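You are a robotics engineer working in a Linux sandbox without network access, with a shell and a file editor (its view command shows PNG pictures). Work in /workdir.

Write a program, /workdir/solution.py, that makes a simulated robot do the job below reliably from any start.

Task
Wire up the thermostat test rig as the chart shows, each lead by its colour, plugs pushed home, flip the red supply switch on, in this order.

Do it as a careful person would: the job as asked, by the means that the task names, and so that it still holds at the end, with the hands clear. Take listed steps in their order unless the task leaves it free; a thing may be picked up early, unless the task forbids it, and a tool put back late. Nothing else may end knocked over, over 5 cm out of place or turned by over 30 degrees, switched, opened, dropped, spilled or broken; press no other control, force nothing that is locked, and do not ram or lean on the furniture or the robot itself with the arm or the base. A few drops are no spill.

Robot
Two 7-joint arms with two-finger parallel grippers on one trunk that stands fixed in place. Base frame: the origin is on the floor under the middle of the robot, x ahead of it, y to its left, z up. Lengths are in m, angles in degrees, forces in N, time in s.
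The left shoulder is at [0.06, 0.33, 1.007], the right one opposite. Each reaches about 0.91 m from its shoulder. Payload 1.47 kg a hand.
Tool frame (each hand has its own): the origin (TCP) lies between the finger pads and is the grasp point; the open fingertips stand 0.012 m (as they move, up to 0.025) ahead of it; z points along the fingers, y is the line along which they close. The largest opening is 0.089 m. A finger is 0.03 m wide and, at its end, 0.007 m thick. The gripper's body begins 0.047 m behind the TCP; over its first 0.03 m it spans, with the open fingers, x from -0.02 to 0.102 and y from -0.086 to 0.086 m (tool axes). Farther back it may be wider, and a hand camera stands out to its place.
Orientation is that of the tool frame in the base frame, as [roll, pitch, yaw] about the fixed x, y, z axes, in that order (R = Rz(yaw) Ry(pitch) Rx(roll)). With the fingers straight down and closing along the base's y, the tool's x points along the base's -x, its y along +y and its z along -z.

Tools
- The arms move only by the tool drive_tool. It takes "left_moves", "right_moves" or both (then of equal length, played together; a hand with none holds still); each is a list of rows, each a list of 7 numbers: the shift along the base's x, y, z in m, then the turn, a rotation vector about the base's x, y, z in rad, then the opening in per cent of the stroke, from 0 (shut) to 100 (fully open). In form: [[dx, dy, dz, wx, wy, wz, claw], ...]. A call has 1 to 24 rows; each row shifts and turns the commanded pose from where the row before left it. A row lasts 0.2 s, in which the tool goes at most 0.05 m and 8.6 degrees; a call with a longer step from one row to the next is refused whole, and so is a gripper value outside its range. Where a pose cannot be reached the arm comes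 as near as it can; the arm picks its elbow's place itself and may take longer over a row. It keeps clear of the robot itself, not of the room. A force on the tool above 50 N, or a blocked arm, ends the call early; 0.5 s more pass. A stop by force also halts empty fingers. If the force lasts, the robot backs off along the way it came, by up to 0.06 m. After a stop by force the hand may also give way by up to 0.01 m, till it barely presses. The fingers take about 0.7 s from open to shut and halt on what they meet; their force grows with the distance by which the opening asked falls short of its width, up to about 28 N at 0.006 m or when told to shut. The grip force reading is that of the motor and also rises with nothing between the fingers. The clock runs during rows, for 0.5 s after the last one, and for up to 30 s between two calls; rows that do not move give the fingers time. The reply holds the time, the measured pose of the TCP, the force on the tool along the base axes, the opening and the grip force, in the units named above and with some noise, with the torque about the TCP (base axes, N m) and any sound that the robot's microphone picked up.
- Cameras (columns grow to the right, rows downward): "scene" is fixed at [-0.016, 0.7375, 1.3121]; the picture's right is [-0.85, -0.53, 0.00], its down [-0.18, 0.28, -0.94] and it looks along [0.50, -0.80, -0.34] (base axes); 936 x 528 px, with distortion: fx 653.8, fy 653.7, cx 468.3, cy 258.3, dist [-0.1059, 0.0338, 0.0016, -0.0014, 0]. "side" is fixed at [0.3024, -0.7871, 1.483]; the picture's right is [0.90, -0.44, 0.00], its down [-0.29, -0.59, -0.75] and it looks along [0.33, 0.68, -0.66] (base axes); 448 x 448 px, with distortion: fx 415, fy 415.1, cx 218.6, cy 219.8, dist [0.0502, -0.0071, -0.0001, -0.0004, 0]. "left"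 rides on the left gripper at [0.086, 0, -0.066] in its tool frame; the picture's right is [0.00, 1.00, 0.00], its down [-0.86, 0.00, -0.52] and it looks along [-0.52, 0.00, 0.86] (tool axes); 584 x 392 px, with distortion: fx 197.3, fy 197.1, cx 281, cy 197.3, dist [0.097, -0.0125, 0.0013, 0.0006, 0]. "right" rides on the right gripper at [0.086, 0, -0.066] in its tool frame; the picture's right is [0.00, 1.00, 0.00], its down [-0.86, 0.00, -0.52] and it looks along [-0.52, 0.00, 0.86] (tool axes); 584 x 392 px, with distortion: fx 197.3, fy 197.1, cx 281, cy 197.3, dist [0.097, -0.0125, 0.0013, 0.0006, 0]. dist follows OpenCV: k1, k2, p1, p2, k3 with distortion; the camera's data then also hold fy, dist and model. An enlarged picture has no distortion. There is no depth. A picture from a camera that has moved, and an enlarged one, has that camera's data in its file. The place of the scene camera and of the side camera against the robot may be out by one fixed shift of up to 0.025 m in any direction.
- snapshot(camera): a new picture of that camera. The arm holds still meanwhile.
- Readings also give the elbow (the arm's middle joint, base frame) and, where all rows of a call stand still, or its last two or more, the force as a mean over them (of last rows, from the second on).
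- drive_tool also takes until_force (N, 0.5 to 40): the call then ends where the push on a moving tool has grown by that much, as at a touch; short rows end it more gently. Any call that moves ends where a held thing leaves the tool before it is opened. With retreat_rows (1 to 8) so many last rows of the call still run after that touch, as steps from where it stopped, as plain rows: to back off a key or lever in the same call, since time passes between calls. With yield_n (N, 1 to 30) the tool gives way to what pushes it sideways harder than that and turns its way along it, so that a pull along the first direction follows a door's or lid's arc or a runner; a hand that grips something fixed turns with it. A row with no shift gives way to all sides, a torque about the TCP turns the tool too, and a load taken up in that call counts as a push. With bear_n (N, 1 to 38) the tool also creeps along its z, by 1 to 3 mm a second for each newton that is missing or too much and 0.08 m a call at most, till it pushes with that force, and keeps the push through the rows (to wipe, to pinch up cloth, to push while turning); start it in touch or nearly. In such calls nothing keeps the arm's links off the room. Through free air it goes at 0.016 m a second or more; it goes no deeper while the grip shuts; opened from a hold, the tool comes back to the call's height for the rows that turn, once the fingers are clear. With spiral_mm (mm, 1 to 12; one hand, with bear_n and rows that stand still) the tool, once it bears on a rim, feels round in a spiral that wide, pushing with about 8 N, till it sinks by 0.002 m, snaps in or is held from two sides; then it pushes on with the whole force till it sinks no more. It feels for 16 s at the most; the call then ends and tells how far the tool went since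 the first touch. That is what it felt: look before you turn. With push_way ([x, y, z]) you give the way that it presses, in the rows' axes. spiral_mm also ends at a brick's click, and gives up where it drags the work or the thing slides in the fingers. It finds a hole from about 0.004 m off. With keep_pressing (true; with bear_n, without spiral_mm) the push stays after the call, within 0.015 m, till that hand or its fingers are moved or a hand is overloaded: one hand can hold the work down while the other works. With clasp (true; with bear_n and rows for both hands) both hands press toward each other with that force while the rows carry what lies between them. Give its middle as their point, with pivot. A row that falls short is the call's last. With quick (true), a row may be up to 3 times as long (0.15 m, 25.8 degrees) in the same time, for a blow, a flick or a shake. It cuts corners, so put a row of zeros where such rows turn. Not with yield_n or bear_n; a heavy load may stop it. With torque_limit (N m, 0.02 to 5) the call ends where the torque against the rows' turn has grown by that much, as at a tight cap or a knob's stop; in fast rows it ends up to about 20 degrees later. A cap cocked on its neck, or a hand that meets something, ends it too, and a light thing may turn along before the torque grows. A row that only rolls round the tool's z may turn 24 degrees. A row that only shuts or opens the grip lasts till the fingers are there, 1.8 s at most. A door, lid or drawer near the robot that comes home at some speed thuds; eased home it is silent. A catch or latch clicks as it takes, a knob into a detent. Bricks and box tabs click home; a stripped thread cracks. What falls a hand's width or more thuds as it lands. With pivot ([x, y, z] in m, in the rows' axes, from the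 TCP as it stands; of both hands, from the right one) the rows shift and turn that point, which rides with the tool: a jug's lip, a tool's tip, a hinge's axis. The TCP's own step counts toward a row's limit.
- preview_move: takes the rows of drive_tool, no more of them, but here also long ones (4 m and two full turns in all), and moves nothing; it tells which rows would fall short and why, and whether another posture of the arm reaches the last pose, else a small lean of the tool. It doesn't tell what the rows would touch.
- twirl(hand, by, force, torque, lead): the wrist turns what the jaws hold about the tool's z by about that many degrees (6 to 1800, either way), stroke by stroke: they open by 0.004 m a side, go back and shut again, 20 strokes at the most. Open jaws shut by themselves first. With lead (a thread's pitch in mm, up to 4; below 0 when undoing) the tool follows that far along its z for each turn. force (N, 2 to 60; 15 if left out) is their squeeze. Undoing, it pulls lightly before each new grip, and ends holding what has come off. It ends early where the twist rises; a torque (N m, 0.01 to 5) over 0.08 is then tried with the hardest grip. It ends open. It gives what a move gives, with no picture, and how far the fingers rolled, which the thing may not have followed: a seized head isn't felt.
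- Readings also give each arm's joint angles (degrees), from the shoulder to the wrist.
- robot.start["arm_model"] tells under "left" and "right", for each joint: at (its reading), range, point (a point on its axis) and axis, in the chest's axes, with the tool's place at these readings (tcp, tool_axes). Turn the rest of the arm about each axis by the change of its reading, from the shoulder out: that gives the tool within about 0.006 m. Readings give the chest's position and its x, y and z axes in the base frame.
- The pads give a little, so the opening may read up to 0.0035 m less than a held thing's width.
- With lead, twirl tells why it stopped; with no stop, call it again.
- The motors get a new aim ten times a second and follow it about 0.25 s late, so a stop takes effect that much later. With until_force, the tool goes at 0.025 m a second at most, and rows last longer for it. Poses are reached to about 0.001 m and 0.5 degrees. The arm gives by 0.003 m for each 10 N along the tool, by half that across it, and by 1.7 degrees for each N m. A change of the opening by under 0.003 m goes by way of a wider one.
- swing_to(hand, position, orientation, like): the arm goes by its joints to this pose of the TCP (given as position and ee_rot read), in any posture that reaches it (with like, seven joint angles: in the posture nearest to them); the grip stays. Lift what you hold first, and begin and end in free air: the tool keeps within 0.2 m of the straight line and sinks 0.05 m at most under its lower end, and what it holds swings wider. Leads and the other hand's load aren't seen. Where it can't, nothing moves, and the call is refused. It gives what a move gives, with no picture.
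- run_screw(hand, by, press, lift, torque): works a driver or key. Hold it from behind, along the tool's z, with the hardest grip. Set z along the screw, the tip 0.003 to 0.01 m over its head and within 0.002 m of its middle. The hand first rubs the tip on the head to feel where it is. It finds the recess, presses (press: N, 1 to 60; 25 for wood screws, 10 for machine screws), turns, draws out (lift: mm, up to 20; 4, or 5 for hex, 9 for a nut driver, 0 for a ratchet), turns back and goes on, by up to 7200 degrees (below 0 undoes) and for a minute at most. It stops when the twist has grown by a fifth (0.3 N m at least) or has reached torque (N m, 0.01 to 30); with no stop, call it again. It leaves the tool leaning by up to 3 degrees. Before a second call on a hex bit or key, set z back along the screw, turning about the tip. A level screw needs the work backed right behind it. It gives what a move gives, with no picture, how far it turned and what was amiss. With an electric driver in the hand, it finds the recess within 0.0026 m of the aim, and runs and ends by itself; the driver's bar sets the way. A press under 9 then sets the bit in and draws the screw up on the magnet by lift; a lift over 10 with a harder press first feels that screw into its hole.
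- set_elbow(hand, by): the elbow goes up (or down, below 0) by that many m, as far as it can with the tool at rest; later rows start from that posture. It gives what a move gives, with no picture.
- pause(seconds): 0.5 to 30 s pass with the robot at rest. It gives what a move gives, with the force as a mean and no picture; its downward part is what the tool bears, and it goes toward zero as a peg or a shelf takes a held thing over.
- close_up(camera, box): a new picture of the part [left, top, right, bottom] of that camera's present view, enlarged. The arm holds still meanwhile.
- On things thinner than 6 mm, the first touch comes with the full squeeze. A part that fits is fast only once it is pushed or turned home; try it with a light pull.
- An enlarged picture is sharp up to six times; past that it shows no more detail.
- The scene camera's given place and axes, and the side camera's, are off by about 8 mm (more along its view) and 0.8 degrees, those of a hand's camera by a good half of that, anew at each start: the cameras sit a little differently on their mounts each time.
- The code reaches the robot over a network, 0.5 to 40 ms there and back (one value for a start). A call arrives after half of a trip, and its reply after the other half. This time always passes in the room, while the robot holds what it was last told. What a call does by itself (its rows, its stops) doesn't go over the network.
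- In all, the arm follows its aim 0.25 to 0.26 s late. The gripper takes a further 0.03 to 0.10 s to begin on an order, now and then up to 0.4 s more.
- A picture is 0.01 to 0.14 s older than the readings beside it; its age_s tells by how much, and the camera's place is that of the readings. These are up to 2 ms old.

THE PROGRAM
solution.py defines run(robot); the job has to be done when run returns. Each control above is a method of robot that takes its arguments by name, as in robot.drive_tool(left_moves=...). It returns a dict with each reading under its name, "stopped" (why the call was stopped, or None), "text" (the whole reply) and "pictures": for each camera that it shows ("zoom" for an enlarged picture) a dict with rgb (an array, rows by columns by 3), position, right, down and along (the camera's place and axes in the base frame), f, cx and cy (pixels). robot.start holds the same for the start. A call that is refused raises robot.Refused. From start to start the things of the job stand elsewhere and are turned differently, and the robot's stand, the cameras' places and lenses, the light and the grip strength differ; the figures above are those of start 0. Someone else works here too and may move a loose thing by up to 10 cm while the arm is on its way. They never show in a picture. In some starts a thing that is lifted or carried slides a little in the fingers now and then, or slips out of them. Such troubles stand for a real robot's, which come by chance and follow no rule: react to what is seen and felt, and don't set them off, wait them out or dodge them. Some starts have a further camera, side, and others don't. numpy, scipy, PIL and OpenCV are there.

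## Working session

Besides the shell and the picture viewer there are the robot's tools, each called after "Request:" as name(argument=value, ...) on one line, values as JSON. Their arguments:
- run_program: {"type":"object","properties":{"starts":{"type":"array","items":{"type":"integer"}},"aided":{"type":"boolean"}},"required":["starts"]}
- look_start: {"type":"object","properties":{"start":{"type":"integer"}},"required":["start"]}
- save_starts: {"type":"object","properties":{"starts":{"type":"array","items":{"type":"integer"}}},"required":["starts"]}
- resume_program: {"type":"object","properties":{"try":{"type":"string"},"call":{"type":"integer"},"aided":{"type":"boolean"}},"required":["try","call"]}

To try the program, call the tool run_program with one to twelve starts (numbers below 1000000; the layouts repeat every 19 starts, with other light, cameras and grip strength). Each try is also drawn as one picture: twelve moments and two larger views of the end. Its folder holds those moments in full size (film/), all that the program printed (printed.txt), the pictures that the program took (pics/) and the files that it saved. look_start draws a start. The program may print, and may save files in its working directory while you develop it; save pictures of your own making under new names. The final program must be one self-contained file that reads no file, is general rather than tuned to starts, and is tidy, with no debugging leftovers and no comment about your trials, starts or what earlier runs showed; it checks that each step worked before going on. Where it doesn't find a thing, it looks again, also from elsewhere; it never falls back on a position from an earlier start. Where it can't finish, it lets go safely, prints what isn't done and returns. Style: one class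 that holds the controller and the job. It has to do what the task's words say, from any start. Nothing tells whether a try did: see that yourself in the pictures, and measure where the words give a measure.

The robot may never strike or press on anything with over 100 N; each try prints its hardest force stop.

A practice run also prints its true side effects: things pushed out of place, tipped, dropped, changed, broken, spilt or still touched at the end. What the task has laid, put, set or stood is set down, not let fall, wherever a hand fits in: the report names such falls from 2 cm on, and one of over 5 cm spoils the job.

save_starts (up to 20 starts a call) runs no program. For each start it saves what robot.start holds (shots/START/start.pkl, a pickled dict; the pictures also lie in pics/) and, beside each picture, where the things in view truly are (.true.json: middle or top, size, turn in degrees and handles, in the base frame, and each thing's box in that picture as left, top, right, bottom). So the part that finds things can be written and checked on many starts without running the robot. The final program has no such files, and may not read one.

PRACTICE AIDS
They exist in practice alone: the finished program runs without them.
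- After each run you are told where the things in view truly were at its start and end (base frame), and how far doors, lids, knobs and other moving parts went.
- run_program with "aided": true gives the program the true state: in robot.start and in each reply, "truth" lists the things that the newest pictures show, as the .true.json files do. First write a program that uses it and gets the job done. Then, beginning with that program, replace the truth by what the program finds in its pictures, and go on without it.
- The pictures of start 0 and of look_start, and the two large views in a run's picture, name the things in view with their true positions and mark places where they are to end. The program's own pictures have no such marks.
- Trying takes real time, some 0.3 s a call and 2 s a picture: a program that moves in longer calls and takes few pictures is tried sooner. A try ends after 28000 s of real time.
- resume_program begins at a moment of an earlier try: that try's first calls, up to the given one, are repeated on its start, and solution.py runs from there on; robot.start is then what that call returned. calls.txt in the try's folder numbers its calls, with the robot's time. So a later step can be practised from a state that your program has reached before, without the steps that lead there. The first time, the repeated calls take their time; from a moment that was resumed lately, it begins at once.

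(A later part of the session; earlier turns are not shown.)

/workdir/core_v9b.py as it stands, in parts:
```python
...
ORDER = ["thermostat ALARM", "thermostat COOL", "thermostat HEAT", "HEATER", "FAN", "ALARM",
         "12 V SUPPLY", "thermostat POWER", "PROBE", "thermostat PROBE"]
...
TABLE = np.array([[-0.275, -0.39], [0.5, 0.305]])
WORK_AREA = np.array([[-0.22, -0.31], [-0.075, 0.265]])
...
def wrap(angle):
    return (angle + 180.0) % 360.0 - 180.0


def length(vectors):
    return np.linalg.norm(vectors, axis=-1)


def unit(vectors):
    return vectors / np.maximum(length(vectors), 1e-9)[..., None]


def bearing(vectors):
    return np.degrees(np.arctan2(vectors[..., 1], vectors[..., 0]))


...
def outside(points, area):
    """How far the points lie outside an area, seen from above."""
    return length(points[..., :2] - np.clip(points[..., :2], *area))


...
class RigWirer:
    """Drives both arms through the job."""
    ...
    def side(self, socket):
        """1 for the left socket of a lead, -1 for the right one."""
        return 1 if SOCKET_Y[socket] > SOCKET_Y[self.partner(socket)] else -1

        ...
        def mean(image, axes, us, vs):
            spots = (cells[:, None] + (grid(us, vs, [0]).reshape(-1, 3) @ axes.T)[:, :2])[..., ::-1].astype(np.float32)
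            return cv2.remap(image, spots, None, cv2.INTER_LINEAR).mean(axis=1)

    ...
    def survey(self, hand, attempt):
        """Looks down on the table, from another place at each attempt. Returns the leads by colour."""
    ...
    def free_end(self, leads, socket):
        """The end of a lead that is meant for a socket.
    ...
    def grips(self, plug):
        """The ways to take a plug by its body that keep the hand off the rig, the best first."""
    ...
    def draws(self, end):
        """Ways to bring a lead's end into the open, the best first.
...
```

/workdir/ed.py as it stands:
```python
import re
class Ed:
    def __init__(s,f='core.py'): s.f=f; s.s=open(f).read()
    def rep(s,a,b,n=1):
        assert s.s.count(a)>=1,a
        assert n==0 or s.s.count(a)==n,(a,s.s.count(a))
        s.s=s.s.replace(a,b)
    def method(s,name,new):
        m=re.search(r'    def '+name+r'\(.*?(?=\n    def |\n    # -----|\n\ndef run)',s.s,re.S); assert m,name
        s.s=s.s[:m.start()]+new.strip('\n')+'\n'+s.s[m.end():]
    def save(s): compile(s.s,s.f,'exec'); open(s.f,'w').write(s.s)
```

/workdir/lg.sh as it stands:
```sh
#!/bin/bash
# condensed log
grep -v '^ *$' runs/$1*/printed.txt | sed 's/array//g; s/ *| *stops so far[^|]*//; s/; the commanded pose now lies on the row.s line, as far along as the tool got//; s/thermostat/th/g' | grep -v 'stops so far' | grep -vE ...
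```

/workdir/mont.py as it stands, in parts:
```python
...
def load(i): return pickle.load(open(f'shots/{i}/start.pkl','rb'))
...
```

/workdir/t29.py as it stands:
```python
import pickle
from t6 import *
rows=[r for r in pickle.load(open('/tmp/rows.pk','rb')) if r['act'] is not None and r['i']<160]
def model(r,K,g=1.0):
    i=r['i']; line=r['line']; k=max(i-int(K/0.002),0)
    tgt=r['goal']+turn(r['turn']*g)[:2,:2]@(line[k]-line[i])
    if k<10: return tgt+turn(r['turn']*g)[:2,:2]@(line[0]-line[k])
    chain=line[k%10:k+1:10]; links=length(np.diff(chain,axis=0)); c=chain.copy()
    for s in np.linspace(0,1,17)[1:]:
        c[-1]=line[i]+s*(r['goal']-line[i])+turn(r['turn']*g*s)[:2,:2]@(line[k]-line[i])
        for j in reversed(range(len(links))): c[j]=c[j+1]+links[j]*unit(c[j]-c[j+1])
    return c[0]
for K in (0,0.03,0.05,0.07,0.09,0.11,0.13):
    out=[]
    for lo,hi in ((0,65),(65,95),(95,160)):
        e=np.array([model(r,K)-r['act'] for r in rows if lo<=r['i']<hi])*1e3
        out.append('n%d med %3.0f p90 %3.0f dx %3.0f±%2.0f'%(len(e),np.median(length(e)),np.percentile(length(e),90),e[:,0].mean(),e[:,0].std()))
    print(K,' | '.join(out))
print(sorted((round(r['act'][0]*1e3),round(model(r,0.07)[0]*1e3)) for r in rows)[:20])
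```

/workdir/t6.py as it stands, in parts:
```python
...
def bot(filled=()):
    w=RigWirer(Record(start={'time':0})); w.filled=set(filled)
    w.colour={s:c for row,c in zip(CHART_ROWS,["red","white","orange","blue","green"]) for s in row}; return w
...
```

```bash
cd /workdir; for r in 028_start45 030_start53; do ls runs/$r | grep survey | awk 'NR%2' | tr '\n' ' '; echo; ./lg.sh $r 'mouth|chart|check_hold|_seating|closed|push |FORCE|cable shift|stops so|rig \[|shed|plan|_exam|grips|out of reach|lower|end for' 200 | grep -E 'survey|draw|lay' | sed 's/r L.*; w L/w L/' | head -24; done
```

```text
v016_survey.pkl v022_survey.pkl v027_survey.pkl v033_survey.pkl v039_survey.pkl v045_survey.pkl v051_survey.pkl v055_survey.pkl v059_survey.pkl v065_survey.pkl v071_survey.pkl v075_survey.pkl v081_survey.pkl v087_survey.pkl 
  survey v016 t=77.7 try 0: w L450 (-223,-311,-84)
  survey v022 t=130.3 try 0: w L450 (-252,119,74) (-225,-313,-77
[ 165.5 s] laying the blue plug down for a new grip
  survey v027 t=181.8 try 1: w L456 (-252,119,76) (-224,-321,-79)
  survey v033 t=225.8 try 0: w L456 (-252,119,74) (-222,-321,-79)
  survey v039 t=281.4 try 0: w L450 (-252,118,75) (-224,-314,-78)
  survey v045 t=329.9 try 0: w L450 (-252,118,74) (-224,-314,-77)
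  survey v051 t=376.6 try 0: w L456 (-252,118,75) (-223,-321,-79)
  survey v055 t=397.7 try 1: w L450 (-252,119,77) (-225,-314,-80)
    draws 24 [(([-229.6,  -97.6]), 58, ([-111.2,   66.7]), -62, 1.0), (([-235.1, -106.1]), 60, ([-129.4,   66.7]), -59, 1.0)]
[ 404.0 s] drawing the green lead into the open with the left hand
  survey v059 t=446.6 try 2: w L450 (-252,119,74) (-224,-313,-74)
  survey v065 t=503.2 try 0: w L456 (-251,118,74) (-222,-321,-77)
  survey v071 t=554.0 try 0: w L444 (-225,-314,-76) (-252,118,74)
    draws 13 [(([-126.7,   46.9]), 97, ([-201.9,  245.2]), -49, 1.0), (([-126.5,   36.9]), 88, ([-220. ,  245.2]), -38, 1.0)]
[ 560.9 s] drawing the red lead into the open with the left hand
  survey v075 t=606.0 try 1: w L450 (-253,119,77) (-226,-314,-79)
  survey v081 t=650.1 try 0: w L450 (-225,-313,-76) (-252,119,75)
  survey v087 t=698.7 try 0: w L450 (-230,-204,-93)
v016_survey.pkl v022_survey.pkl v028_survey.pkl v034_survey.pkl v040_survey.pkl v046_survey.pkl v052_survey.pkl v058_survey.pkl v062_survey.pkl v068_survey.pkl v074_survey.pkl 
  survey v016 t=78.8 try 0: w L450 (-238,189,90) (
  survey v022 t=133.9 try 0: w L456 (-240,179,78) (-218,-255,-70
  survey v028 t=183.2 try 0: w L450 (-240,179,79) (-221,-250,-70)
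  survey v034 t=234.9 try 0: w L450 (-220,-250,-70) (-240,179,79)
  survey v040 t=285.2 try 0: w L456 (-240,179,79) (-218,-256,-70)
  survey v046 t=334.7 try 0: w L456 (-240,179,78) (-218,-255,-70)
  survey v052 t=381.2 try 0: w L450 (-221,-250,-70) (-240,179,79)
  survey v058 t=432.6 try 0: w L450 (-240,179,78) (-220,-250,-70)
    draws 13 [(([-135.6,   41.3]), 85, ([-220. ,  245.2]), -36, 1.0), (([-135.2,   51.4]), 95, ([-201.9,  245.2]), -47, 1.0)]
[ 439.9 s] drawing the red lead into the open with the left hand
  survey v062 t=483.8 try 1: w L450 (-240,179,81) (-221,-250,-73)
  survey v068 t=530.8 try 0: w L444 (-221,-249,-70) (-240,179,78)
  survey v074 t=583.5 try 0: w L450 (-218,-208,-89)
```

```bash
cd /workdir; cat > /tmp/e.py <<'EOF'
from ed import Ed
e=Ed()
e.method('dragged', '''
    def dragged(self, chain, goals, turns):
        """Where the first point of a chain ends up when its last point is drawn straight to each goal and turned.

        The three links next to the fingers turn with them, and the others trail.
        """
        grip, chain = chain[-1], chain[:max(len(chain) - 3, 1)]
        stub, links, angles = chain[-1] - grip, length(np.diff(chain, axis=0)), np.radians(turns)
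        targets = goals + np.outer(np.cos(angles), stub) + np.outer(np.sin(angles), stub[::-1] * [-1, 1])
        chains = np.repeat(chain[None], len(targets), axis=0)
        for share in np.linspace(0, 1, 17)[1:]:
            chains[:, -1] = chain[-1] + share * (targets - chain[-1])
            for i in reversed(range(len(links))):
                chains[:, i] = chains[:, i + 1] + links[i] * unit(chains[:, i] - chains[:, i + 1])
        return chains[:, 0]
''')
e.rep('''            plugs = self.dragged(line[i % 10:i + 1:10], goals)
''','''            turns = wrap(bearing(unit(line[-1] - goals) + unit(goals - line[i - 20])) - heading)
            plugs = self.dragged(line[i % 10:i + 1:10], goals, turns)
''')
e.rep('''            goal = goals[cost.argmin()]
''','''            if not end.tied:
                cost += 100 * outside(self.dragged(line[i::10][::-1], goals, turns), WORK_AREA)
            goal = goals[cost.argmin()]
''')
e.rep('''                headroom = (links[i:].sum() - 0.02) ** 2 - length(apex[:2] - line[-1]) ** 2 * end.tied
                apex[2] = np.sqrt(np.clip(headroom, 0.02 ** 2, 0.16 ** 2))
            middle = bearing(unit(line[-1] - goal) + unit(goal - line[i - 20]))
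            found.append(Record(cost=cost.min(), spot=spot, heading=heading, goal=goal, apex=apex,
                                turn=wrap(middle - heading)))
''','''                headroom = (links[i:].sum() - 0.02) ** 2 - length(apex[:2] - line[-1]) ** 2
                apex[2] = np.sqrt(np.clip(headroom, 0.02 ** 2, 0.16 ** 2)) if end.tied else 0.16
            found.append(Record(cost=cost.min(), spot=spot, heading=heading, goal=goal, apex=apex,
                                turn=turns[cost.argmin()]))
''')
e.rep('''        socket; uppermost are the sockets of loose ends that lie across it there.
''','''        socket; uppermost are the sockets of loose ends that lie across it there. It is adrift if the lead's other
        end is loose too and has gone over the table's edge, where it may pull the whole lead down.
''')
e.rep('''                     clutter=np.vstack([other.points for other in others]),
''','''                     adrift=False, clutter=np.vstack([other.points for other in others]),
''')
e.rep('''        astray = self.astray(socket, end.line) > 0.04
''','''        end.adrift = not end.tied and lead.plugs[::way][1] is None and outside(end.line, TABLE).any()
        astray = self.astray(socket, end.line) > 0.04
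''')
e.rep('''        for draw in self.draws(end)[:10] if end.line is not None else ():
''','''        for draw in self.draws(end)[:10] if end.line is not None and not end.adrift else ():
''')
e.method('next_end','''
    def next_end(self, socket):
        """The end that is meant for a socket, or first a more urgent one.

        That is one that is adrift, or the loose end of a plugged lead that lies across it, or that is too near the
        rig for a firm grip, where more loops would cover its cable.
        """
        leads = self.survey("left" if self.side(socket) > 0 else "right", self.tries[socket])
        end = self.free_end(leads, socket)
        ends = [self.free_end(leads, other) for other in ORDER if other not in self.filled and self.tries[other] < 5]
        adrift, loose = [other for other in ends if other.adrift], [other for other in ends if other.tied]
        across = [other for other in loose if other.socket in end.uppermost and not other.snare]
        cramped = [other for other in loose if other.plug and not any(grip.firm for grip in self.grips(other.plug))]
        return [*adrift, *across, *cramped, end][0]
''')
e.save()
EOF
PYTHONPATH=. python3 /tmp/e.py && cat > t30.py <<'EOF'
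import pickle, core_v9b
from t6 import *
ev = pickle.load(open('/tmp/draws.pk','rb'))
def old(filled):
    w=core_v9b.RigWirer(Record(start={'time':0})); b=bot(filled); w.filled=b.filled; w.colour=b.colour; return w
f=lambda d:'(%4d,%4d)->(%4d,%4d) t%4d c%4.1f'%(*d.spot*1e3,*d.goal*1e3,d.turn,d.cost)
same=0
for e in ev:
    if e['run']=='025_start97' and e['before']>78: continue
    k, filled, leads = e['b']; w=bot(filled); end=w.free_end(leads,e['socket'])
    if end.line is None: continue
    a,b=old(filled).draws(end),w.draws(end)
    if not a: continue
    if length(a[0].spot-b[0].spot)<0.012 and length(a[0].goal-b[0].goal)<0.025: same+=1; continue
    print(e['run'][:12].ljust(12),'%3d'%k,e['socket'][-6:].rjust(6),'snare%3d'%(end.snare*1e3),f(a[0]),'|',f(b[0]),'ADRIFT'*bool(end.adrift))
print(same)
EOF
python3 t30.py
```

```text
025_start100  50    FAN snare  0 ( -30,-272)->(-111,-210) t  29 c 1.7 | ( -45,-151)->(-183,-131) t -46 c 0.8 
025_start100  64  POWER snare160 (-122,  46)->(-165, 265) t -50 c 1.2 | (-121,  67)->(-165, 265) t -42 c 1.0 
025_start100  80  PROBE snare204 (-158,  40)->(-111, 205) t -44 c15.5 | (-166,  22)->(-111, 225) t -62 c 9.1 
025_start100  96    FAN snare  0 (-177,-123)->(-220, -52) t -31 c 1.3 | (-177,-123)->(-201, -12) t -44 c 2.0 
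025_start104  50  POWER snare102 (-105,  28)->(-220, 225) t -32 c 1.0 | (-117,  76)->(-147, 265) t -56 c 1.0 
025_start104  60  PROBE snare 90 (-237, -76)->(-183,-250) t -78 c 0.5 | (-232,-116)->(-220,-230) t  88 c 0.4 
025_start116  62  POWER snare102 (-127, -14)->(-220, 205) t -11 c 1.4 | (-116,  71)->(-147, 265) t -51 c 1.0 
025_start116  66  POWER snare100 (-136, -14)->(-220, 205) t -16 c 1.3 | (-124,  72)->(-165, 265) t -44 c 0.9 
025_start116  88  PROBE snare 80 (-132,  -6)->(-129, 205) t -68 c 6.5 | (-132,  -6)->(-147, 185) t -59 c 2.5 
025_start147  43 t HEAT snare  0 ( -63, 193)->(-111, 185) t -22 c 0.1 | ( -63, 193)->( -93, 165) t -13 c 0.1 
025_start147  79  POWER snare  0 (-202, 273)->(-147,  66) t -10 c 1.4 | (-192, 274)->(-147, 106) t  -5 c 1.4 
025_start147 110 HEATER snare246 ( -51, 111)->(-111,  66) t  -7 c41.2 | ( -51, 111)->( -93,  86) t -11 c43.0 
025_start81   52  POWER snare162 ( -88,  45)->(-165, 265) t -64 c 1.2 | ( -88,  45)->(-183, 225) t -51 c 1.0 
025_start85   50  POWER snare108 (-107,  29)->(-220, 225) t -32 c 1.1 | (-116,  68)->(-147, 265) t -58 c 1.1 
025_start85   60  PROBE snare 90 (-235,-116)->(-220,-290) t  89 c 0.5 | (-235,-116)->(-220,-230) t  92 c 0.3 
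025_start92   44  POWER snare164 (-114,  50)->(-183, 265) t -49 c 1.0 | (-114,  70)->(-165, 265) t -39 c 0.9 
025_start92   60  PROBE snare160 (-178, -25)->(-165, 245) t -44 c 5.6 | (-169,  -7)->(-129, 205) t -53 c 2.5 
025_start95   44  POWER snare176 ( -97,  40)->(-183, 265) t -52 c 1.1 | ( -98,  60)->(-165, 265) t -42 c 1.0 
025_start97   58    FAN snare  0 ( -85,-174)->(-165,-210) t -27 c 0.6 | (-121,-157)->(-165,-151) t -48 c 0.5 
025_start97   74  PROBE snare 32 (-187, -64)->(-220, 205) t -19 c 3.9 | (-187, -64)->(-165, 245) t -34 c 4.2 
027_start100  80  POWER snare166 (-111,  50)->(-165, 265) t -57 c 1.1 | (-112,  70)->(-165, 265) t -43 c 0.9 
027_start100 109  PROBE snare  0 (-191,  76)->(-201, 205) t -51 c 0.7 | (-191,  66)->(-220, 185) t -45 c 0.7 
027_start104  62  POWER snare 82 (-141,  36)->(-220, 245) t -27 c 1.0 | (-144,  86)->(-147, 265) t -53 c 1.0 
027_start104  66  POWER snare  0 (-191,  66)->(-220, 106) t -57 c 4.3 | (-199,  72)->(-220, 185) t -74 c 3.0 
027_start104  76  PROBE snare 88 (-227,-120)->(-201,-270) t -79 c 0.5 | (-227,-130)->(-183,-250) t -65 c 0.4 
027_start116  62  POWER snare 72 (-146,  68)->(-183, 265) t -54 c 1.0 | (-145,  48)->(-220, 225) t -30 c 0.9 
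027_start116  70  POWER snare  0 (-207, 201)->(-220, 245) t -50 c 0.5 | (-204, 230)->(-183, 265) t -39 c 0.5 
027_start116  88  PROBE snare 76 (-154,-110)->(-220, 165) t -21 c 7.9 | (-125, -14)->(-147, 185) t -54 c 6.3 
027_start128  40    FAN snare  0 ( -38,-307)->(-165,-310) t -10 c 1.0 | ( -38,-307)->(-129,-270) t -18 c 1.0 
027_start128  66  POWER snare180 ( -81,  22)->(-201, 245) t -55 c24.1 | ( -95,  49)->(-165, 265) t -62 c21.3 
027_start128  79  POWER snare 28 (-152, 118)->(-165, 205) t -40 c 4.1 | (-147,  99)->(-165, 265) t -72 c 1.0 
027_start147  40    FAN snare  0 ( -36,-310)->(-165,-250) t -24 c 1.1 | ( -36,-310)->(-129,-270) t -19 c 1.0 
027_start147  70  POWER snare186 ( -66,  27)->(-183, 265) t -59 c13.5 | ( -66,  27)->(-201, 205) t -43 c13.2 
027_start147  74  POWER snare182 ( -79,  34)->(-183, 265) t -70 c24.4 | ( -79,  34)->(-183, 225) t -60 c21.4 
027_start147  81  POWER snare184 ( -83, 112)->(-129, 185) t  -3 c24.6 | ( -78,  45)->(-183, 245) t -68 c21.3 
027_start81   92  POWER snare162 (-112,  53)->(-165, 265) t -70 c 1.1 | (-119,  72)->(-165, 265) t -57 c 1.0 
027_start81  118  ALARM snare  0 ( -48,-183)->(-220, -91) t -40 c 0.9 | ( -48,-183)->(-183,-171) t -18 c 1.4 
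027_start85   62  POWER snare 62 (-150,  42)->(-220, 245) t -27 c 1.0 | (-150,  91)->(-147, 265) t -49 c 1.0 
027_start92   62  POWER snare132 (-137,  64)->(-183, 265) t -61 c 1.0 | (-141,  84)->(-165, 265) t -53 c 0.9 
027_start95   68    FAN snare  0 (-103,-249)->(-183,-191) t  21 c10.5 | ( -79,-182)->(-201,-111) t  13 c 9.8 
027_start95   85  POWER snare138 (-133,  61)->(-183, 265) t -59 c 1.0 | (-137,  81)->(-165, 265) t -51 c 0.9 
027_start97   62  POWER snare 52 (-137,  35)->(-220, 245) t -25 c 1.0 | (-134,  75)->(-165, 265) t -41 c 0.9 
027_start97   78  PROBE snare 78 (-124, -15)->(-147, 106) t -33 c 7.7 | (-124, -15)->(-165, 165) t -46 c 6.9 
028_start114  35    FAN snare  0 ( -35,-298)->(-147,-310) t  -2 c 0.7 | ( -35,-298)->(-111,-270) t -11 c 0.9 
028_start114  56    FAN snare  0 (-173,-128)->(-220, 106) t -78 c 4.9 | (-176,-118)->(-220, -32) t -43 c 3.8 
028_start114  70  ALARM snare240 (-105,  32)->( -75,-151) t   0 c39.3 | (-115,  31)->( -75,  27) t -41 c45.6 
028_start114  74  ALARM snare  0 (-183, -74)->(-129, -12) t -57 c 6.4 | (-184, -84)->(-147, -32) t -65 c 6.0 
028_start119  36  ALARM snare  0 ( -31,-140)->(-111,-151) t -31 c 5.7 | ( -31,-140)->(-165,-111) t -52 c 3.8 
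028_start119  80  POWER snare172 (-111,  50)->(-165, 265) t -56 c 1.1 | (-113,  69)->(-165, 265) t -42 c 0.9 
028_start39   39 HEATER snare  0 ( -35,-244)->(-129,-270) t   7 c 0.8 | ( -57,-210)->(-129,-250) t   0 c 0.6 
028_start42   38 HEATER snare  0 (-189, -39)->(-165,   7) t -44 c 1.2 | (-184, -19)->(-147,   7) t -38 c 1.2 
028_start44   44    FAN snare  0 ( -60,-307)->(-165,-250) t  -4 c 1.1 | ( -60,-307)->(-129,-230) t  -9 c 1.2 
028_start44   75  POWER snare134 (-136,  63)->(-183, 265) t -61 c 1.0 | (-140,  82)->(-165, 265) t -52 c 0.9 
028_start45   71  POWER snare138 (-126,  46)->(-201, 245) t -48 c 1.0 | (-132,  66)->(-183, 225) t -53 c 0.9 
028_start46   63  POWER snare144 (-143,  67)->(-183, 265) t -57 c 1.0 | (-145,  87)->(-165, 265) t -47 c 0.9 
028_start48   62  POWER snare128 (-135,  52)->(-201, 245) t -46 c 1.0 | (-140,  71)->(-183, 245) t -53 c 0.9 
028_start51   28    FAN snare  0 ( -36,-270)->(-129,-310) t   7 c 0.7 | ( -54,-246)->(-129,-250) t -13 c 0.8 
028_start60   62  POWER snare 74 (-141,  41)->(-220, 245) t -30 c 1.0 | (-141,  61)->(-201, 225) t -44 c 0.9 
030_start106  32    FAN snare  0 ( -44,-271)->(-201,-310) t  -5 c 0.8 | ( -71,-241)->(-201,-250) t -20 c 0.7 
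030_start106  42 HEATER snare 40 (-188,   7)->( -75,  86) t -77 c 5.8 | (-194, -41)->(-183,  66) t -71 c 4.8 
030_start106  70  POWER snare166 (-132,  61)->(-183, 265) t -60 c 1.0 | (-136,  81)->(-165, 265) t -51 c 0.9 
030_start133  69  POWER snare154 (-127,  47)->(-201, 245) t -46 c 1.0 | (-132,  66)->(-183, 245) t -55 c 0.9 
030_start135  62  POWER snare106 (-120,  46)->(-183, 265) t -47 c 1.1 | (-120,  66)->(-165, 265) t -43 c 1.0 
030_start138 129  ALARM snare  0 ( -33,-246)->(-201,-230) t   1 c 0.8 | ( -33,-246)->(-183,-250) t   7 c 0.8 
030_start166  28    FAN snare  0 ( -43,-287)->(-183,-230) t -26 c 1.0 | ( -43,-287)->(-129,-250) t -22 c 0.9 
030_start166  44    FAN snare  0 (-224,-166)->(-129,-151) t -43 c 1.3 | (-224,-176)->(-165,-131) t -45 c 1.4 
030_start166  52    FAN snare  0 (-181,-204)->(-220,-191) t -13 c 0.6 | (-184,-184)->(-220,-171) t  -9 c 0.6 
030_start166  61    FAN snare  0 (-206,-133)->(-220, -32) t -28 c 0.8 | (-215,-151)->(-129,-151) t -28 c 1.1 
030_start166  88  POWER snare170 ( -67,  20)->(-201, 265) t -57 c23.4 | ( -82,  46)->(-165, 245) t -60 c20.4 
030_start166  96  POWER snare166 ( -72,  25)->(-201, 265) t -55 c25.7 | ( -87,  51)->(-165, 245) t -65 c20.7 
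030_start166 100  POWER snare  0 (-117,  71)->(-220,  86) t -16 c 0.6 | (-112,  62)->(-201,  46) t -12 c 0.6 
030_start185  28    FAN snare  0 ( -57,-273)->(-201,-210) t -30 c 1.0 | ( -57,-273)->(-165,-250) t -20 c 0.8 
030_start185  36 t HEAT snare  0 ( -61, 192)->(-111, 185) t -22 c 0.2 | ( -61, 192)->( -93, 165) t -13 c 0.1 
030_start185  52    FAN snare  0 (-217,-152)->(-220, -32) t -38 c 0.9 | (-220,-172)->(-165,-131) t -37 c 1.0 
030_start185  74  POWER snare172 ( -67,  27)->(-201, 245) t -56 c24.0 | ( -78,  44)->(-165, 245) t -63 c22.1 
030_start185  82  POWER snare168 ( -78,  33)->(-201, 225) t -53 c25.7 | ( -88,  51)->(-165, 245) t -62 c21.4 
030_start185  86  POWER snare  0 (-114,  61)->(-220,  66) t -15 c 0.6 | (-114,  61)->(-201,  46) t  -8 c 0.6 
030_start185  96  POWER snare  0 (-170,  36)->(-220,   7) t -18 c 0.6 | (-184,  50)->(-220,  27) t -18 c 0.5 
030_start53   58  POWER snare134 (-135,  41)->(-220, 245) t -35 c 1.0 | (-140,  70)->(-183, 245) t -55 c 0.9 
030_start55   58  POWER snare142 (-131,  62)->(-183, 265) t -62 c 1.0 | (-136,  82)->(-165, 265) t -53 c 0.9 
030_start55   68  PROBE snare 32 (-205, 119)->(-183,  46) t  19 c 0.2 | (-209, 100)->(-183,  27) t  23 c 0.2 
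030_start55   78  PROBE snare  0 (-125,  30)->( -75,  27) t  -7 c 4.6 | (-140, -27)->(-147, 185) t -46 c 4.8 
030_start69   52 HEATER snare168 (-148,-121)->(-111,  86) t -71 c 1.9 | (-148,-121)->(-129,  66) t -62 c 1.0 
030_start69   74  POWER snare170 (-134,  64)->(-183, 265) t -61 c 1.0 | (-137,  83)->(-165, 265) t -51 c 0.9 
030_start94   66  POWER snare 94 (-130,  60)->(-183, 265) t -59 c 1.0 | (-134,  80)->(-165, 265) t -51 c 0.9 
030_start94   76  PROBE snare 32 (-204,  99)->(-201,  27) t   8 c 0.2 | (-232,-172)->(-183,-230) t -31 c 0.2 
031_start111  62  POWER snare132 (-136,  66)->(-183, 265) t -61 c 1.0 | (-140,  85)->(-165, 265) t -51 c 0.9 
031_start123  62  POWER snare 70 (-143,  42)->(-220, 245) t -30 c 1.0 | (-145,  91)->(-147, 265) t -47 c 0.9 
031_start152  52    FAN snare  0 (-150,-205)->(-220,-151) t -18 c 0.6 | (-128,-248)->(-183,-250) t -30 c 0.5 
031_start152  75  POWER snare146 (-110,  47)->(-183, 265) t -50 c 1.0 | (-111,  67)->(-165, 265) t -41 c 1.0 
031_start154  42 HEATER snare  0 (-189,-128)->( -93, -91) t -48 c 5.3 | (-189,-128)->(-201,   7) t -53 c 3.8 
031_start154  74  POWER snare120 ( -99,  41)->(-183, 265) t -46 c 1.1 | ( -99,  61)->(-165, 265) t -39 c 1.0 
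031_start154  94  PROBE snare 40 (-158, -61)->(-220, 205) t -40 c 4.9 | (-153,  18)->(-147, 165) t -47 c 4.4 
031_start157  36    FAN snare  0 ( -32,-165)->(-220, -72) t -49 c 1.7 | ( -36,-271)->( -75,-230) t  30 c 1.1 
031_start157  78  POWER snare168 (-108,  48)->(-165, 265) t -55 c 1.1 | (-108,  68)->(-165, 265) t -42 c 1.0 
031_start176  40  ALARM snare  0 ( -30,-132)->(-111,-191) t -17 c 6.5 | ( -30,-132)->(-165,-131) t -47 c 4.7 
031_start176  68    FAN snare114 (-161,-147)->(-147,   7) t -54 c 8.1 | (-161,-157)->(-147,  46) t -66 c 5.4 
031_start176  76    FAN snare  0 (-196, -98)->(-220,   7) t -47 c 4.0 | (-196, -98)->(-183,  27) t -59 c 3.7 
031_start176 107  POWER snare186 (-107,  49)->(-147, 265) t -61 c 9.8 | (-109,  69)->(-147, 265) t -48 c 6.5 
031_start176 117  PROBE snare 82 (-229,  -8)->(-220,-270) t -16 c 0.8 | (-194,  12)->(-147,-290) t -16 c 0.9 ADRIFT
031_start176 121  PROBE snare  0 (-249, -28)->(-111,-310) t  16 c 8.3 | (-229, -25)->(-111,-310) t  11 c 8.7 
031_start195  98  PROBE snare208 (-158,   9)->( -93, 245) t -82 c10.9 | (-158,  19)->(-111, 205) t -70 c 2.9 
031_start204  28    FAN snare  0 ( -44,-286)->(-183,-230) t -27 c 1.1 | ( -44,-286)->(-129,-250) t -22 c 1.0 
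031_start204  44    FAN snare  0 (-218,-154)->(-220, -32) t -38 c 0.9 | (-222,-174)->(-147,-131) t -39 c 1.2 
031_start204  66  POWER snare164 ( -70,  33)->(-183, 265) t -67 c 9.7 | ( -70,  33)->(-183, 225) t -58 c 7.4 
031_start204  87  POWER snare  0 (-150, 165)->(-220, 245) t -47 c 0.7 | (-157, 184)->(-201, 245) t -53 c 0.6 
031_start74   63  POWER snare142 (-129,  62)->(-183, 265) t -62 c 1.0 | (-134,  81)->(-165, 265) t -53 c 0.9 
031_start74   79  PROBE snare  0 (-148,  43)->( -75,  27) t  -4 c 3.3 | (-160,  27)->(-111, 205) t -49 c 1.3 
031_start74   83  PROBE snare202 (-156,  16)->( -75, 245) t -82 c 8.8 | (-156,  16)->(-111, 205) t -66 c 2.0 
031_start88   70  POWER snare142 (-135,  64)->(-183, 265) t -61 c 1.0 | (-140,  83)->(-165, 265) t -53 c 0.9 
42
```

```bash
cd /workdir; cat >> t29.py <<'EOF'
print('along/across')
def rep(name,m):
    out=[]
    for lo,hi in ((0,65),(65,95),(95,160)):
        rs=[r for r in rows if lo<=r['i']<hi]
        e=np.array([m(r)-r['act'] for r in rs])*1e3; u=np.array([unit(r['goal']-r['spot']) for r in rs])
        al=(e*u).sum(1); out.append('med %3.0f p90 %3.0f dx %3.0f±%2.0f along %3.0f (med %3.0f)±%2.0f'%(np.median(length(e)),np.percentile(length(e),90),e[:,0].mean(),e[:,0].std(),al.mean(),np.median(al),al.std()))
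    print(name.ljust(10),' | '.join(out))
rep('K0',lambda r:model(r,0)); rep('K60',lambda r:model(r,0.06)); rep('K80 .7',lambda r:model(r,0.08,0.7)); rep('K100 .5',lambda r:model(r,0.10,0.5)); rep('K120 .4',lambda r:model(r,0.12,0.4));rep('K100 .6',lambda r:model(r,0.10,0.6)); rep('K140 .3',lambda r:model(r,0.14,0.3))
EOF
python3 t29.py | tail -8
```

```text
along/across
K0         med  61 p90  84 dx  28±30 along -17 (med -15)±20 | med  31 p90  92 dx  24±23 along -19 (med  -8)±44 | med  49 p90  82 dx  29±33 along   0 (med  -7)±26
K60        med  22 p90  46 dx   3±22 along  10 (med   7)±11 | med  32 p90  84 dx  -5±23 along  11 (med  17)±37 | med  42 p90  92 dx  -0±28 along  38 (med  36)±31
K80 .7     med  20 p90  39 dx   4±21 along  10 (med   8)±12 | med  26 p90  85 dx  -6±27 along   9 (med  13)±35 | med  39 p90  92 dx  -5±29 along  35 (med  31)±31
K100 .5    med  21 p90  52 dx   9±24 along   8 (med   4)±16 | med  22 p90  68 dx  -5±31 along   9 (med  10)±30 | med  38 p90  89 dx  -8±32 along  31 (med  26)±32
K120 .4    med  19 p90  58 dx  12±27 along   8 (med   3)±20 | med  21 p90  74 dx  -6±37 along  12 (med   7)±30 | med  40 p90  85 dx -10±34 along  29 (med  23)±32
K100 .6    med  20 p90  47 dx   5±23 along   9 (med   6)±15 | med  26 p90  64 dx -10±31 along  12 (med  12)±31 | med  43 p90  96 dx -13±32 along  37 (med  31)±32
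K140 .3    med  19 p90  66 dx  16±29 along   8 (med   3)±22 | med  22 p90  96 dx  -5±44 along  12 (med   8)±33 | med  38 p90  80 dx  -9±36 along  26 (med  19)±31
```

```bash
cd /workdir; cat >> t29.py <<'EOF'
print('side swing')
def side(r,K):
    p=model(r,0); u=unit(r['goal']-p); n=np.array([-u[1],u[0]])
    back=-turn(r['heading']+r['turn'])[:2,0]
    return p+n*(back@n)*K
for K in (0.02,0.03,0.04,0.05,0.06,0.07): rep('side %.2f'%K,lambda r:side(r,K))
def side2(r,K):
    p=model(r,0); back=-turn(r['heading']+r['turn'])[:2,0]
    return p+K*(back-unit(p-r['goal']))
for K in (0.03,0.04,0.05,0.06): rep('side2 %.2f'%K,lambda r:side2(r,K))
EOF
python3 t29.py | tail -11
```

```text
side swing
side 0.02  med  45 p90  68 dx  22±28 along -15 (med -12)±18 | med  20 p90  82 dx  10±22 along -18 (med  -7)±42 | med  39 p90  70 dx  14±32 along  -1 (med -11)±26
side 0.03  med  40 p90  61 dx  19±27 along -14 (med -11)±18 | med  22 p90  78 dx   2±22 along -17 (med  -7)±42 | med  37 p90  66 dx   6±31 along  -1 (med -11)±26
side 0.04  med  38 p90  55 dx  16±27 along -13 (med -10)±17 | med  21 p90  73 dx  -5±21 along -17 (med  -6)±41 | med  34 p90  67 dx  -2±31 along  -2 (med -11)±27
side 0.05  med  32 p90  53 dx  13±27 along -13 (med  -8)±16 | med  24 p90  70 dx -12±21 along -17 (med  -6)±41 | med  31 p90  68 dx -10±30 along  -2 (med -12)±27
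side 0.06  med  29 p90  50 dx  10±27 along -12 (med  -8)±16 | med  30 p90  68 dx -19±21 along -16 (med  -5)±40 | med  34 p90  76 dx -18±30 along  -3 (med -12)±28
side 0.07  med  28 p90  54 dx   7±28 along -11 (med  -7)±15 | med  38 p90  70 dx -26±22 along -16 (med  -5)±40 | med  36 p90  80 dx -26±30 along  -3 (med -11)±29
side2 0.03 med  35 p90  58 dx  11±26 along  -3 (med  -0)±15 | med  21 p90  81 dx  -2±20 along  -4 (med   5)±42 | med  38 p90  78 dx   5±30 along  13 (med   5)±27
side2 0.04 med  30 p90  56 dx   6±25 along   2 (med   3)±13 | med  27 p90  79 dx -11±19 along   1 (med  12)±42 | med  38 p90  79 dx  -3±29 along  17 (med  10)±28
side2 0.05 med  24 p90  60 dx   0±24 along   7 (med   8)±13 | med  33 p90  76 dx -20±18 along   6 (med  18)±42 | med  41 p90  82 dx -11±29 along  21 (med  15)±29
side2 0.06 med  20 p90  60 dx  -6±24 along  11 (med  11)±13 | med  41 p90  75 dx -28±18 along  11 (med  22)±42 | med  50 p90  88 dx -19±28 along  25 (med  20)±30
```

```bash
cd /workdir; cat > /tmp/e.py <<'EOF'
from ed import Ed
e=Ed()
e.method('dragged', '''
    def dragged(self, chain, goals, headings):
        """Where the first point of a chain ends up when its last point is drawn straight to each goal.

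        It trails behind, swung to the side by the heading with which the stiff cable is held there.
        """
        links = length(np.diff(chain, axis=0))
        chains = np.repeat(chain[None], len(goals), axis=0)
        for share in np.linspace(0, 1, 17)[1:]:
            chains[:, -1] = chain[-1] + share * (goals - chain[-1])
            for i in reversed(range(len(links))):
                chains[:, i] = chains[:, i + 1] + links[i] * unit(chains[:, i] - chains[:, i + 1])
        trails = unit(goals - chains[:, 0])
        swings = 0.05 * np.sin(np.radians(bearing(trails) - headings))
        return chains[:, 0] + swings[:, None] * trails[:, ::-1] * [-1, 1]
''')
e.rep('''            turns = wrap(bearing(unit(line[-1] - goals) + unit(goals - line[i - 20])) - heading)
            plugs = self.dragged(line[i % 10:i + 1:10], goals, turns)
''','''            middles = bearing(unit(line[-1] - goals) + unit(goals - line[i - 20]))
            plugs = self.dragged(line[i % 10:i + 1:10], goals, middles)
''')
e.rep("self.dragged(line[i::10][::-1], goals, turns)","self.dragged(line[i::10][::-1], goals, middles + 180)")
e.rep("turn=turns[cost.argmin()]))","turn=wrap(middles[cost.argmin()] - heading)))")
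e.save()
EOF
PYTHONPATH=. python3 /tmp/e.py && python3 t30.py
```

```text
025_start100  50    FAN snare  0 ( -30,-272)->(-111,-210) t  29 c 1.7 | ( -37,-157)->(-183, -91) t -53 c 1.1 
025_start100  96    FAN snare  0 (-177,-123)->(-220, -52) t -31 c 1.3 | (-135,-188)->(-220,-250) t -12 c 2.2 
025_start104  60  PROBE snare 90 (-237, -76)->(-183,-250) t -78 c 0.5 | (-234, -96)->(-111,-191) t -35 c 0.8 
025_start116  88  PROBE snare 80 (-132,  -6)->(-129, 205) t -68 c 6.5 | (-132,  -6)->(-147, 165) t -55 c 4.3 
025_start128  51  POWER snare134 ( -94,  15)->(-220, 225) t -25 c 1.1 | ( -94,  15)->(-220, 265) t -33 c 1.2 
025_start147  43 t HEAT snare  0 ( -63, 193)->(-111, 185) t -22 c 0.1 | ( -63, 193)->( -93, 165) t -13 c 0.1 
025_start147  67  POWER snare  0 (-247, 191)->(-220, 265) t -51 c 7.5 | (-207, 260)->(-129, 265) t -43 c 5.8 
025_start147  79  POWER snare  0 (-202, 273)->(-147,  66) t -10 c 1.4 | (-161, 221)->(-147, 185) t  51 c 4.1 
025_start81   52  POWER snare162 ( -88,  45)->(-165, 265) t -64 c 1.2 | ( -82,  26)->(-165, 265) t -54 c 1.3 
025_start85   50  POWER snare108 (-107,  29)->(-220, 225) t -32 c 1.1 | (-110,  49)->(-147, 265) t -67 c 1.4 
025_start85   60  PROBE snare 90 (-235,-116)->(-220,-290) t  89 c 0.5 | (-237, -96)->(-111,-191) t -36 c 0.6 
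025_start92   44  POWER snare164 (-114,  50)->(-183, 265) t -49 c 1.0 | (-113,  29)->(-201, 265) t -39 c 1.1 
025_start92   60  PROBE snare160 (-178, -25)->(-165, 245) t -44 c 5.6 | (-169,  -7)->(-129, 205) t -53 c 2.9 
025_start97   50  POWER snare104 (-122,  53)->(-183, 265) t -58 c 1.0 | (-121,  33)->(-201, 265) t -38 c 1.1 
025_start97   58    FAN snare  0 ( -85,-174)->(-165,-210) t -27 c 0.6 | (-121,-157)->(-183,-131) t -57 c 0.6 
025_start97   74  PROBE snare 32 (-187, -64)->(-220, 205) t -19 c 3.9 | (-187, -64)->(-147, 265) t -40 c 4.2 
027_start100  80  POWER snare166 (-111,  50)->(-165, 265) t -57 c 1.1 | (-107,  30)->(-165, 265) t -49 c 1.3 
027_start100 109  PROBE snare  0 (-191,  76)->(-201, 205) t -51 c 0.7 | (-191,  76)->(-220, 126) t -30 c 0.5 
027_start104  62  POWER snare 82 (-141,  36)->(-220, 245) t -27 c 1.0 | (-141,  66)->(-147, 265) t -64 c 1.3 
027_start104  66  POWER snare  0 (-191,  66)->(-220, 106) t -57 c 4.3 | (-183,  61)->(-220,  66) t -45 c 1.2 
027_start104  76  PROBE snare 88 (-227,-120)->(-201,-270) t -79 c 0.5 | (-227,-120)->(-147,-290) t -62 c 0.6 
027_start116  62  POWER snare 72 (-146,  68)->(-183, 265) t -54 c 1.0 | (-145,  48)->(-201, 265) t -40 c 1.1 
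027_start116  66  POWER snare  0 (-186, 253)->(-147, 265) t -24 c 0.4 | (-159, 260)->(-147, 225) t -13 c 0.3 
027_start116  70  POWER snare  0 (-207, 201)->(-220, 245) t -50 c 0.5 | (-176, 270)->(-147, 245) t -31 c 0.4 
027_start116  88  PROBE snare 76 (-154,-110)->(-220, 165) t -21 c 7.9 | (-125, -14)->(-147, 185) t -54 c 4.0 
027_start128  40    FAN snare  0 ( -38,-307)->(-165,-310) t -10 c 1.0 | (-133,-156)->(-147, -12) t -61 c 0.9 
027_start128  66  POWER snare180 ( -81,  22)->(-201, 245) t -55 c24.1 | ( -86,  31)->(-183, 265) t -70 c22.0 
027_start128  79  POWER snare 28 (-152, 118)->(-165, 205) t -40 c 4.1 | (-147,  99)->(-165, 265) t -72 c 1.1 
027_start147  40    FAN snare  0 ( -36,-310)->(-165,-250) t -24 c 1.1 | (-133,-148)->(-147, -12) t -57 c 0.8 
027_start147  54  ALARM snare  0 (-221, -98)->(-129,  46) t -59 c 1.9 | (-226,-107)->( -75,-171) t -28 c 4.1 
027_start147  81  POWER snare184 ( -83, 112)->(-129, 185) t  -3 c24.6 | ( -72,  37)->(-183, 265) t -68 c22.3 
027_start81  118  ALARM snare  0 ( -48,-183)->(-220, -91) t -40 c 0.9 | ( -48,-183)->(-201,-151) t -24 c 0.9 
027_start92   62  POWER snare132 (-137,  64)->(-183, 265) t -61 c 1.0 | (-133,  45)->(-201, 265) t -47 c 1.1 
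027_start95   68    FAN snare  0 (-103,-249)->(-183,-191) t  21 c10.5 | ( -79,-182)->(-201,-111) t  13 c 9.8 
027_start95   85  POWER snare138 (-133,  61)->(-183, 265) t -59 c 1.0 | (-130,  41)->(-201, 265) t -46 c 1.1 
027_start97   62  POWER snare 52 (-137,  35)->(-220, 245) t -25 c 1.0 | (-137,  35)->(-201, 265) t -31 c 1.1 
027_start97   78  PROBE snare 78 (-124, -15)->(-147, 106) t -33 c 7.7 | (-124, -15)->(-165, 165) t -46 c 4.7 
028_start114  35    FAN snare  0 ( -35,-298)->(-147,-310) t  -2 c 0.7 | ( -35,-298)->(-111,-250) t -16 c 1.1 
028_start114  56    FAN snare  0 (-173,-128)->(-220, 106) t -78 c 4.9 | (-176,-118)->(-201, -72) t -35 c 3.6 
028_start114  70  ALARM snare240 (-105,  32)->( -75,-151) t   0 c39.3 | (-115,  31)->( -75,  27) t -41 c33.9 
028_start114  74  ALARM snare  0 (-183, -74)->(-129, -12) t -57 c 6.4 | (-183, -74)->(-147, -52) t -45 c 5.1 
028_start119  36  ALARM snare  0 ( -31,-140)->(-111,-151) t -31 c 5.7 | ( -31,-140)->(-165, -91) t -59 c 4.0 
028_start39   39 HEATER snare  0 ( -35,-244)->(-129,-270) t   7 c 0.8 | ( -45,-227)->(-201,-250) t  -6 c 0.8 
028_start39   83  PROBE snare  0 (-186, -74)->(-220,  66) t -21 c 3.2 | (-147,  57)->(-111,  46) t  -6 c 1.0 
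028_start42   38 HEATER snare  0 (-189, -39)->(-165,   7) t -44 c 1.2 | (-179, -10)->(-147,   7) t -26 c 0.4 
028_start44   44    FAN snare  0 ( -60,-307)->(-165,-250) t  -4 c 1.1 | ( -60,-307)->(-129,-230) t  -9 c 1.2 
028_start44   52    FAN snare  0 (-208,-201)->(-111,-111) t -51 c 3.1 | (-208,-201)->(-220,-171) t -30 c 2.0 
028_start44   75  POWER snare134 (-136,  63)->(-183, 265) t -61 c 1.0 | (-132,  43)->(-201, 265) t -46 c 1.1 
028_start46   63  POWER snare144 (-143,  67)->(-183, 265) t -57 c 1.0 | (-142,  37)->(-220, 265) t -32 c 1.1 
028_start51   28    FAN snare  0 ( -36,-270)->(-129,-310) t   7 c 0.7 | ( -54,-246)->(-147,-250) t -14 c 0.8 
028_start60   62  POWER snare 74 (-141,  41)->(-220, 245) t -30 c 1.0 | (-140,  51)->(-201, 265) t -45 c 1.0 
030_start106  32    FAN snare  0 ( -44,-271)->(-201,-310) t  -5 c 0.8 | ( -71,-241)->(-165,-270) t -12 c 0.7 
030_start106  42 HEATER snare 40 (-188,   7)->( -75,  86) t -77 c 5.8 | (-194, -11)->(-147,  66) t -60 c 0.8 
030_start133  41 HEATER snare 44 (-212, -12)->(-147,  66) t -41 c 0.7 | (-197,   1)->(-147,  46) t -29 c 1.3 
030_start135  78  PROBE snare 66 (-127, -21)->(-147, 205) t -60 c 5.9 | (-128, -11)->(-147, 165) t -53 c 4.1 
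030_start166  28    FAN snare  0 ( -43,-287)->(-183,-230) t -26 c 1.0 | ( -43,-287)->(-165,-250) t -22 c 0.9 
030_start166  52    FAN snare  0 (-181,-204)->(-220,-191) t -13 c 0.6 | (-181,-125)->(-220, -32) t -51 c 0.7 
030_start166  61    FAN snare  0 (-206,-133)->(-220, -32) t -28 c 0.8 | (-215,-151)->(-129,-151) t -28 c 1.1 
030_start166  88  POWER snare170 ( -67,  20)->(-201, 265) t -57 c23.4 | ( -77,  37)->(-183, 265) t -69 c20.6 
030_start166  96  POWER snare166 ( -72,  25)->(-201, 265) t -55 c25.7 | ( -86,  89)->(-129, 265) t -36 c21.1 
030_start166 100  POWER snare  0 (-117,  71)->(-220,  86) t -16 c 0.6 | (-122, 110)->(-201, 126) t   3 c 0.5 
030_start185  28    FAN snare  0 ( -57,-273)->(-201,-210) t -30 c 1.0 | ( -44,-287)->(-165,-250) t -23 c 1.0 
030_start185  36 t HEAT snare  0 ( -61, 192)->(-111, 185) t -22 c 0.2 | (-132,-134)->(-147,-171) t  16 c 0.1 
030_start185  52    FAN snare  0 (-217,-152)->(-220, -32) t -38 c 0.9 | (-220,-172)->(-129,-151) t -41 c 1.1 
030_start185  74  POWER snare172 ( -67,  27)->(-201, 245) t -56 c24.0 | ( -72,  36)->(-183, 265) t -68 c22.3 
030_start185  82  POWER snare168 ( -78,  33)->(-201, 225) t -53 c25.7 | ( -83,  42)->(-183, 265) t -68 c22.0 
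030_start185  86  POWER snare  0 (-114,  61)->(-220,  66) t -15 c 0.6 | (-117, 131)->(-201, 165) t   4 c 0.6 
030_start185  96  POWER snare  0 (-170,  36)->(-220,   7) t -18 c 0.6 | (-192,  87)->(-220, 106) t  11 c 0.5 
030_start53   58  POWER snare134 (-135,  41)->(-220, 245) t -35 c 1.0 | (-135,  51)->(-201, 265) t -51 c 1.0 
030_start55   58  POWER snare142 (-131,  62)->(-183, 265) t -62 c 1.0 | (-127,  43)->(-201, 265) t -48 c 1.1 
030_start55   90  PROBE snare  0 (-184, 240)->( -93, 265) t -42 c 2.0 | (-233, 205)->(-147, 165) t -63 c 4.0 
030_start69   52 HEATER snare168 (-148,-121)->(-111,  86) t -71 c 1.9 | (-148,-121)->(-129,  66) t -62 c 3.5 
030_start94   76  PROBE snare 32 (-204,  99)->(-201,  27) t   8 c 0.2 | (-204,  99)->(-165,  27) t  13 c 0.2 
031_start111  62  POWER snare132 (-136,  66)->(-183, 265) t -61 c 1.0 | (-132,  46)->(-201, 265) t -47 c 1.1 
031_start123  62  POWER snare 70 (-143,  42)->(-220, 245) t -30 c 1.0 | (-144,  72)->(-129, 265) t -66 c 2.6 
031_start152  52    FAN snare  0 (-150,-205)->(-220,-151) t -18 c 0.6 | (-147,-225)->(-201,-210) t  -8 c 0.5 
031_start152  75  POWER snare146 (-110,  47)->(-183, 265) t -50 c 1.0 | (-110,  27)->(-201, 265) t -38 c 1.1 
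031_start154  42 HEATER snare  0 (-189,-128)->( -93, -91) t -48 c 5.3 | (-189,-128)->(-183, -12) t -52 c 3.7 
031_start154  46 HEATER snare  0 ( -92,-112)->(-201, -12) t -12 c 2.4 | (-101,-140)->(-201, -12) t  -1 c 1.2 
031_start154  94  PROBE snare 40 (-158, -61)->(-220, 205) t -40 c 4.9 | (-153,  18)->(-129, 185) t -56 c 3.4 
031_start157  36    FAN snare  0 ( -32,-165)->(-220, -72) t -49 c 1.7 | ( -36,-271)->( -75,-210) t  29 c 1.3 
031_start157  78  POWER snare168 (-108,  48)->(-165, 265) t -55 c 1.1 | (-105,  28)->(-165, 265) t -48 c 1.3 
031_start176  40  ALARM snare  0 ( -30,-132)->(-111,-191) t -17 c 6.5 | ( -30,-132)->(-129,-131) t -44 c 5.1 
031_start176  58 HEATER snare  0 (-177,  20)->(-129,  46) t -22 c 1.4 | (-187,-168)->( -75, -91) t -56 c 3.1 
031_start176  76    FAN snare  0 (-196, -98)->(-220,   7) t -47 c 4.0 | (-196, -98)->(-220, -72) t -28 c 4.0 
031_start176  80    FAN snare  0 (-236, -50)->( -75,-171) t  14 c 1.9 | (-226, -49)->( -75, 106) t -24 c 3.6 
031_start176 117  PROBE snare 82 (-229,  -8)->(-220,-270) t -16 c 0.8 | (-194,  12)->(-147,-270) t -15 c 0.9 ADRIFT
031_start195  98  PROBE snare208 (-158,   9)->( -93, 245) t -82 c10.9 | (-158,  19)->(-111, 205) t -70 c 6.8 
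031_start204  28    FAN snare  0 ( -44,-286)->(-183,-230) t -27 c 1.1 | ( -44,-286)->(-165,-250) t -22 c 1.0 
031_start204  44    FAN snare  0 (-218,-154)->(-220, -32) t -38 c 0.9 | (-222,-174)->(-129,-151) t -41 c 1.6 
031_start204  77  POWER snare162 ( -89,  41)->(-183, 225) t -62 c12.8 | ( -89,  41)->(-165, 265) t -75 c 9.1 
031_start204  87  POWER snare  0 (-150, 165)->(-220, 245) t -47 c 0.7 | (-162, 232)->(-147, 265) t -28 c 0.5 
031_start74   63  POWER snare142 (-129,  62)->(-183, 265) t -62 c 1.0 | (-125,  42)->(-201, 265) t -48 c 1.1 
031_start74   79  PROBE snare  0 (-148,  43)->( -75,  27) t  -4 c 3.3 | (-160,  27)->(-129,  46) t -13 c 0.4 
031_start74   83  PROBE snare202 (-156,  16)->( -75, 245) t -82 c 8.8 | (-156,  16)->(-111, 205) t -66 c 5.2 
031_start88   70  POWER snare142 (-135,  64)->(-183, 265) t -61 c 1.0 | (-132,  44)->(-201, 265) t -46 c 1.1 
56
```

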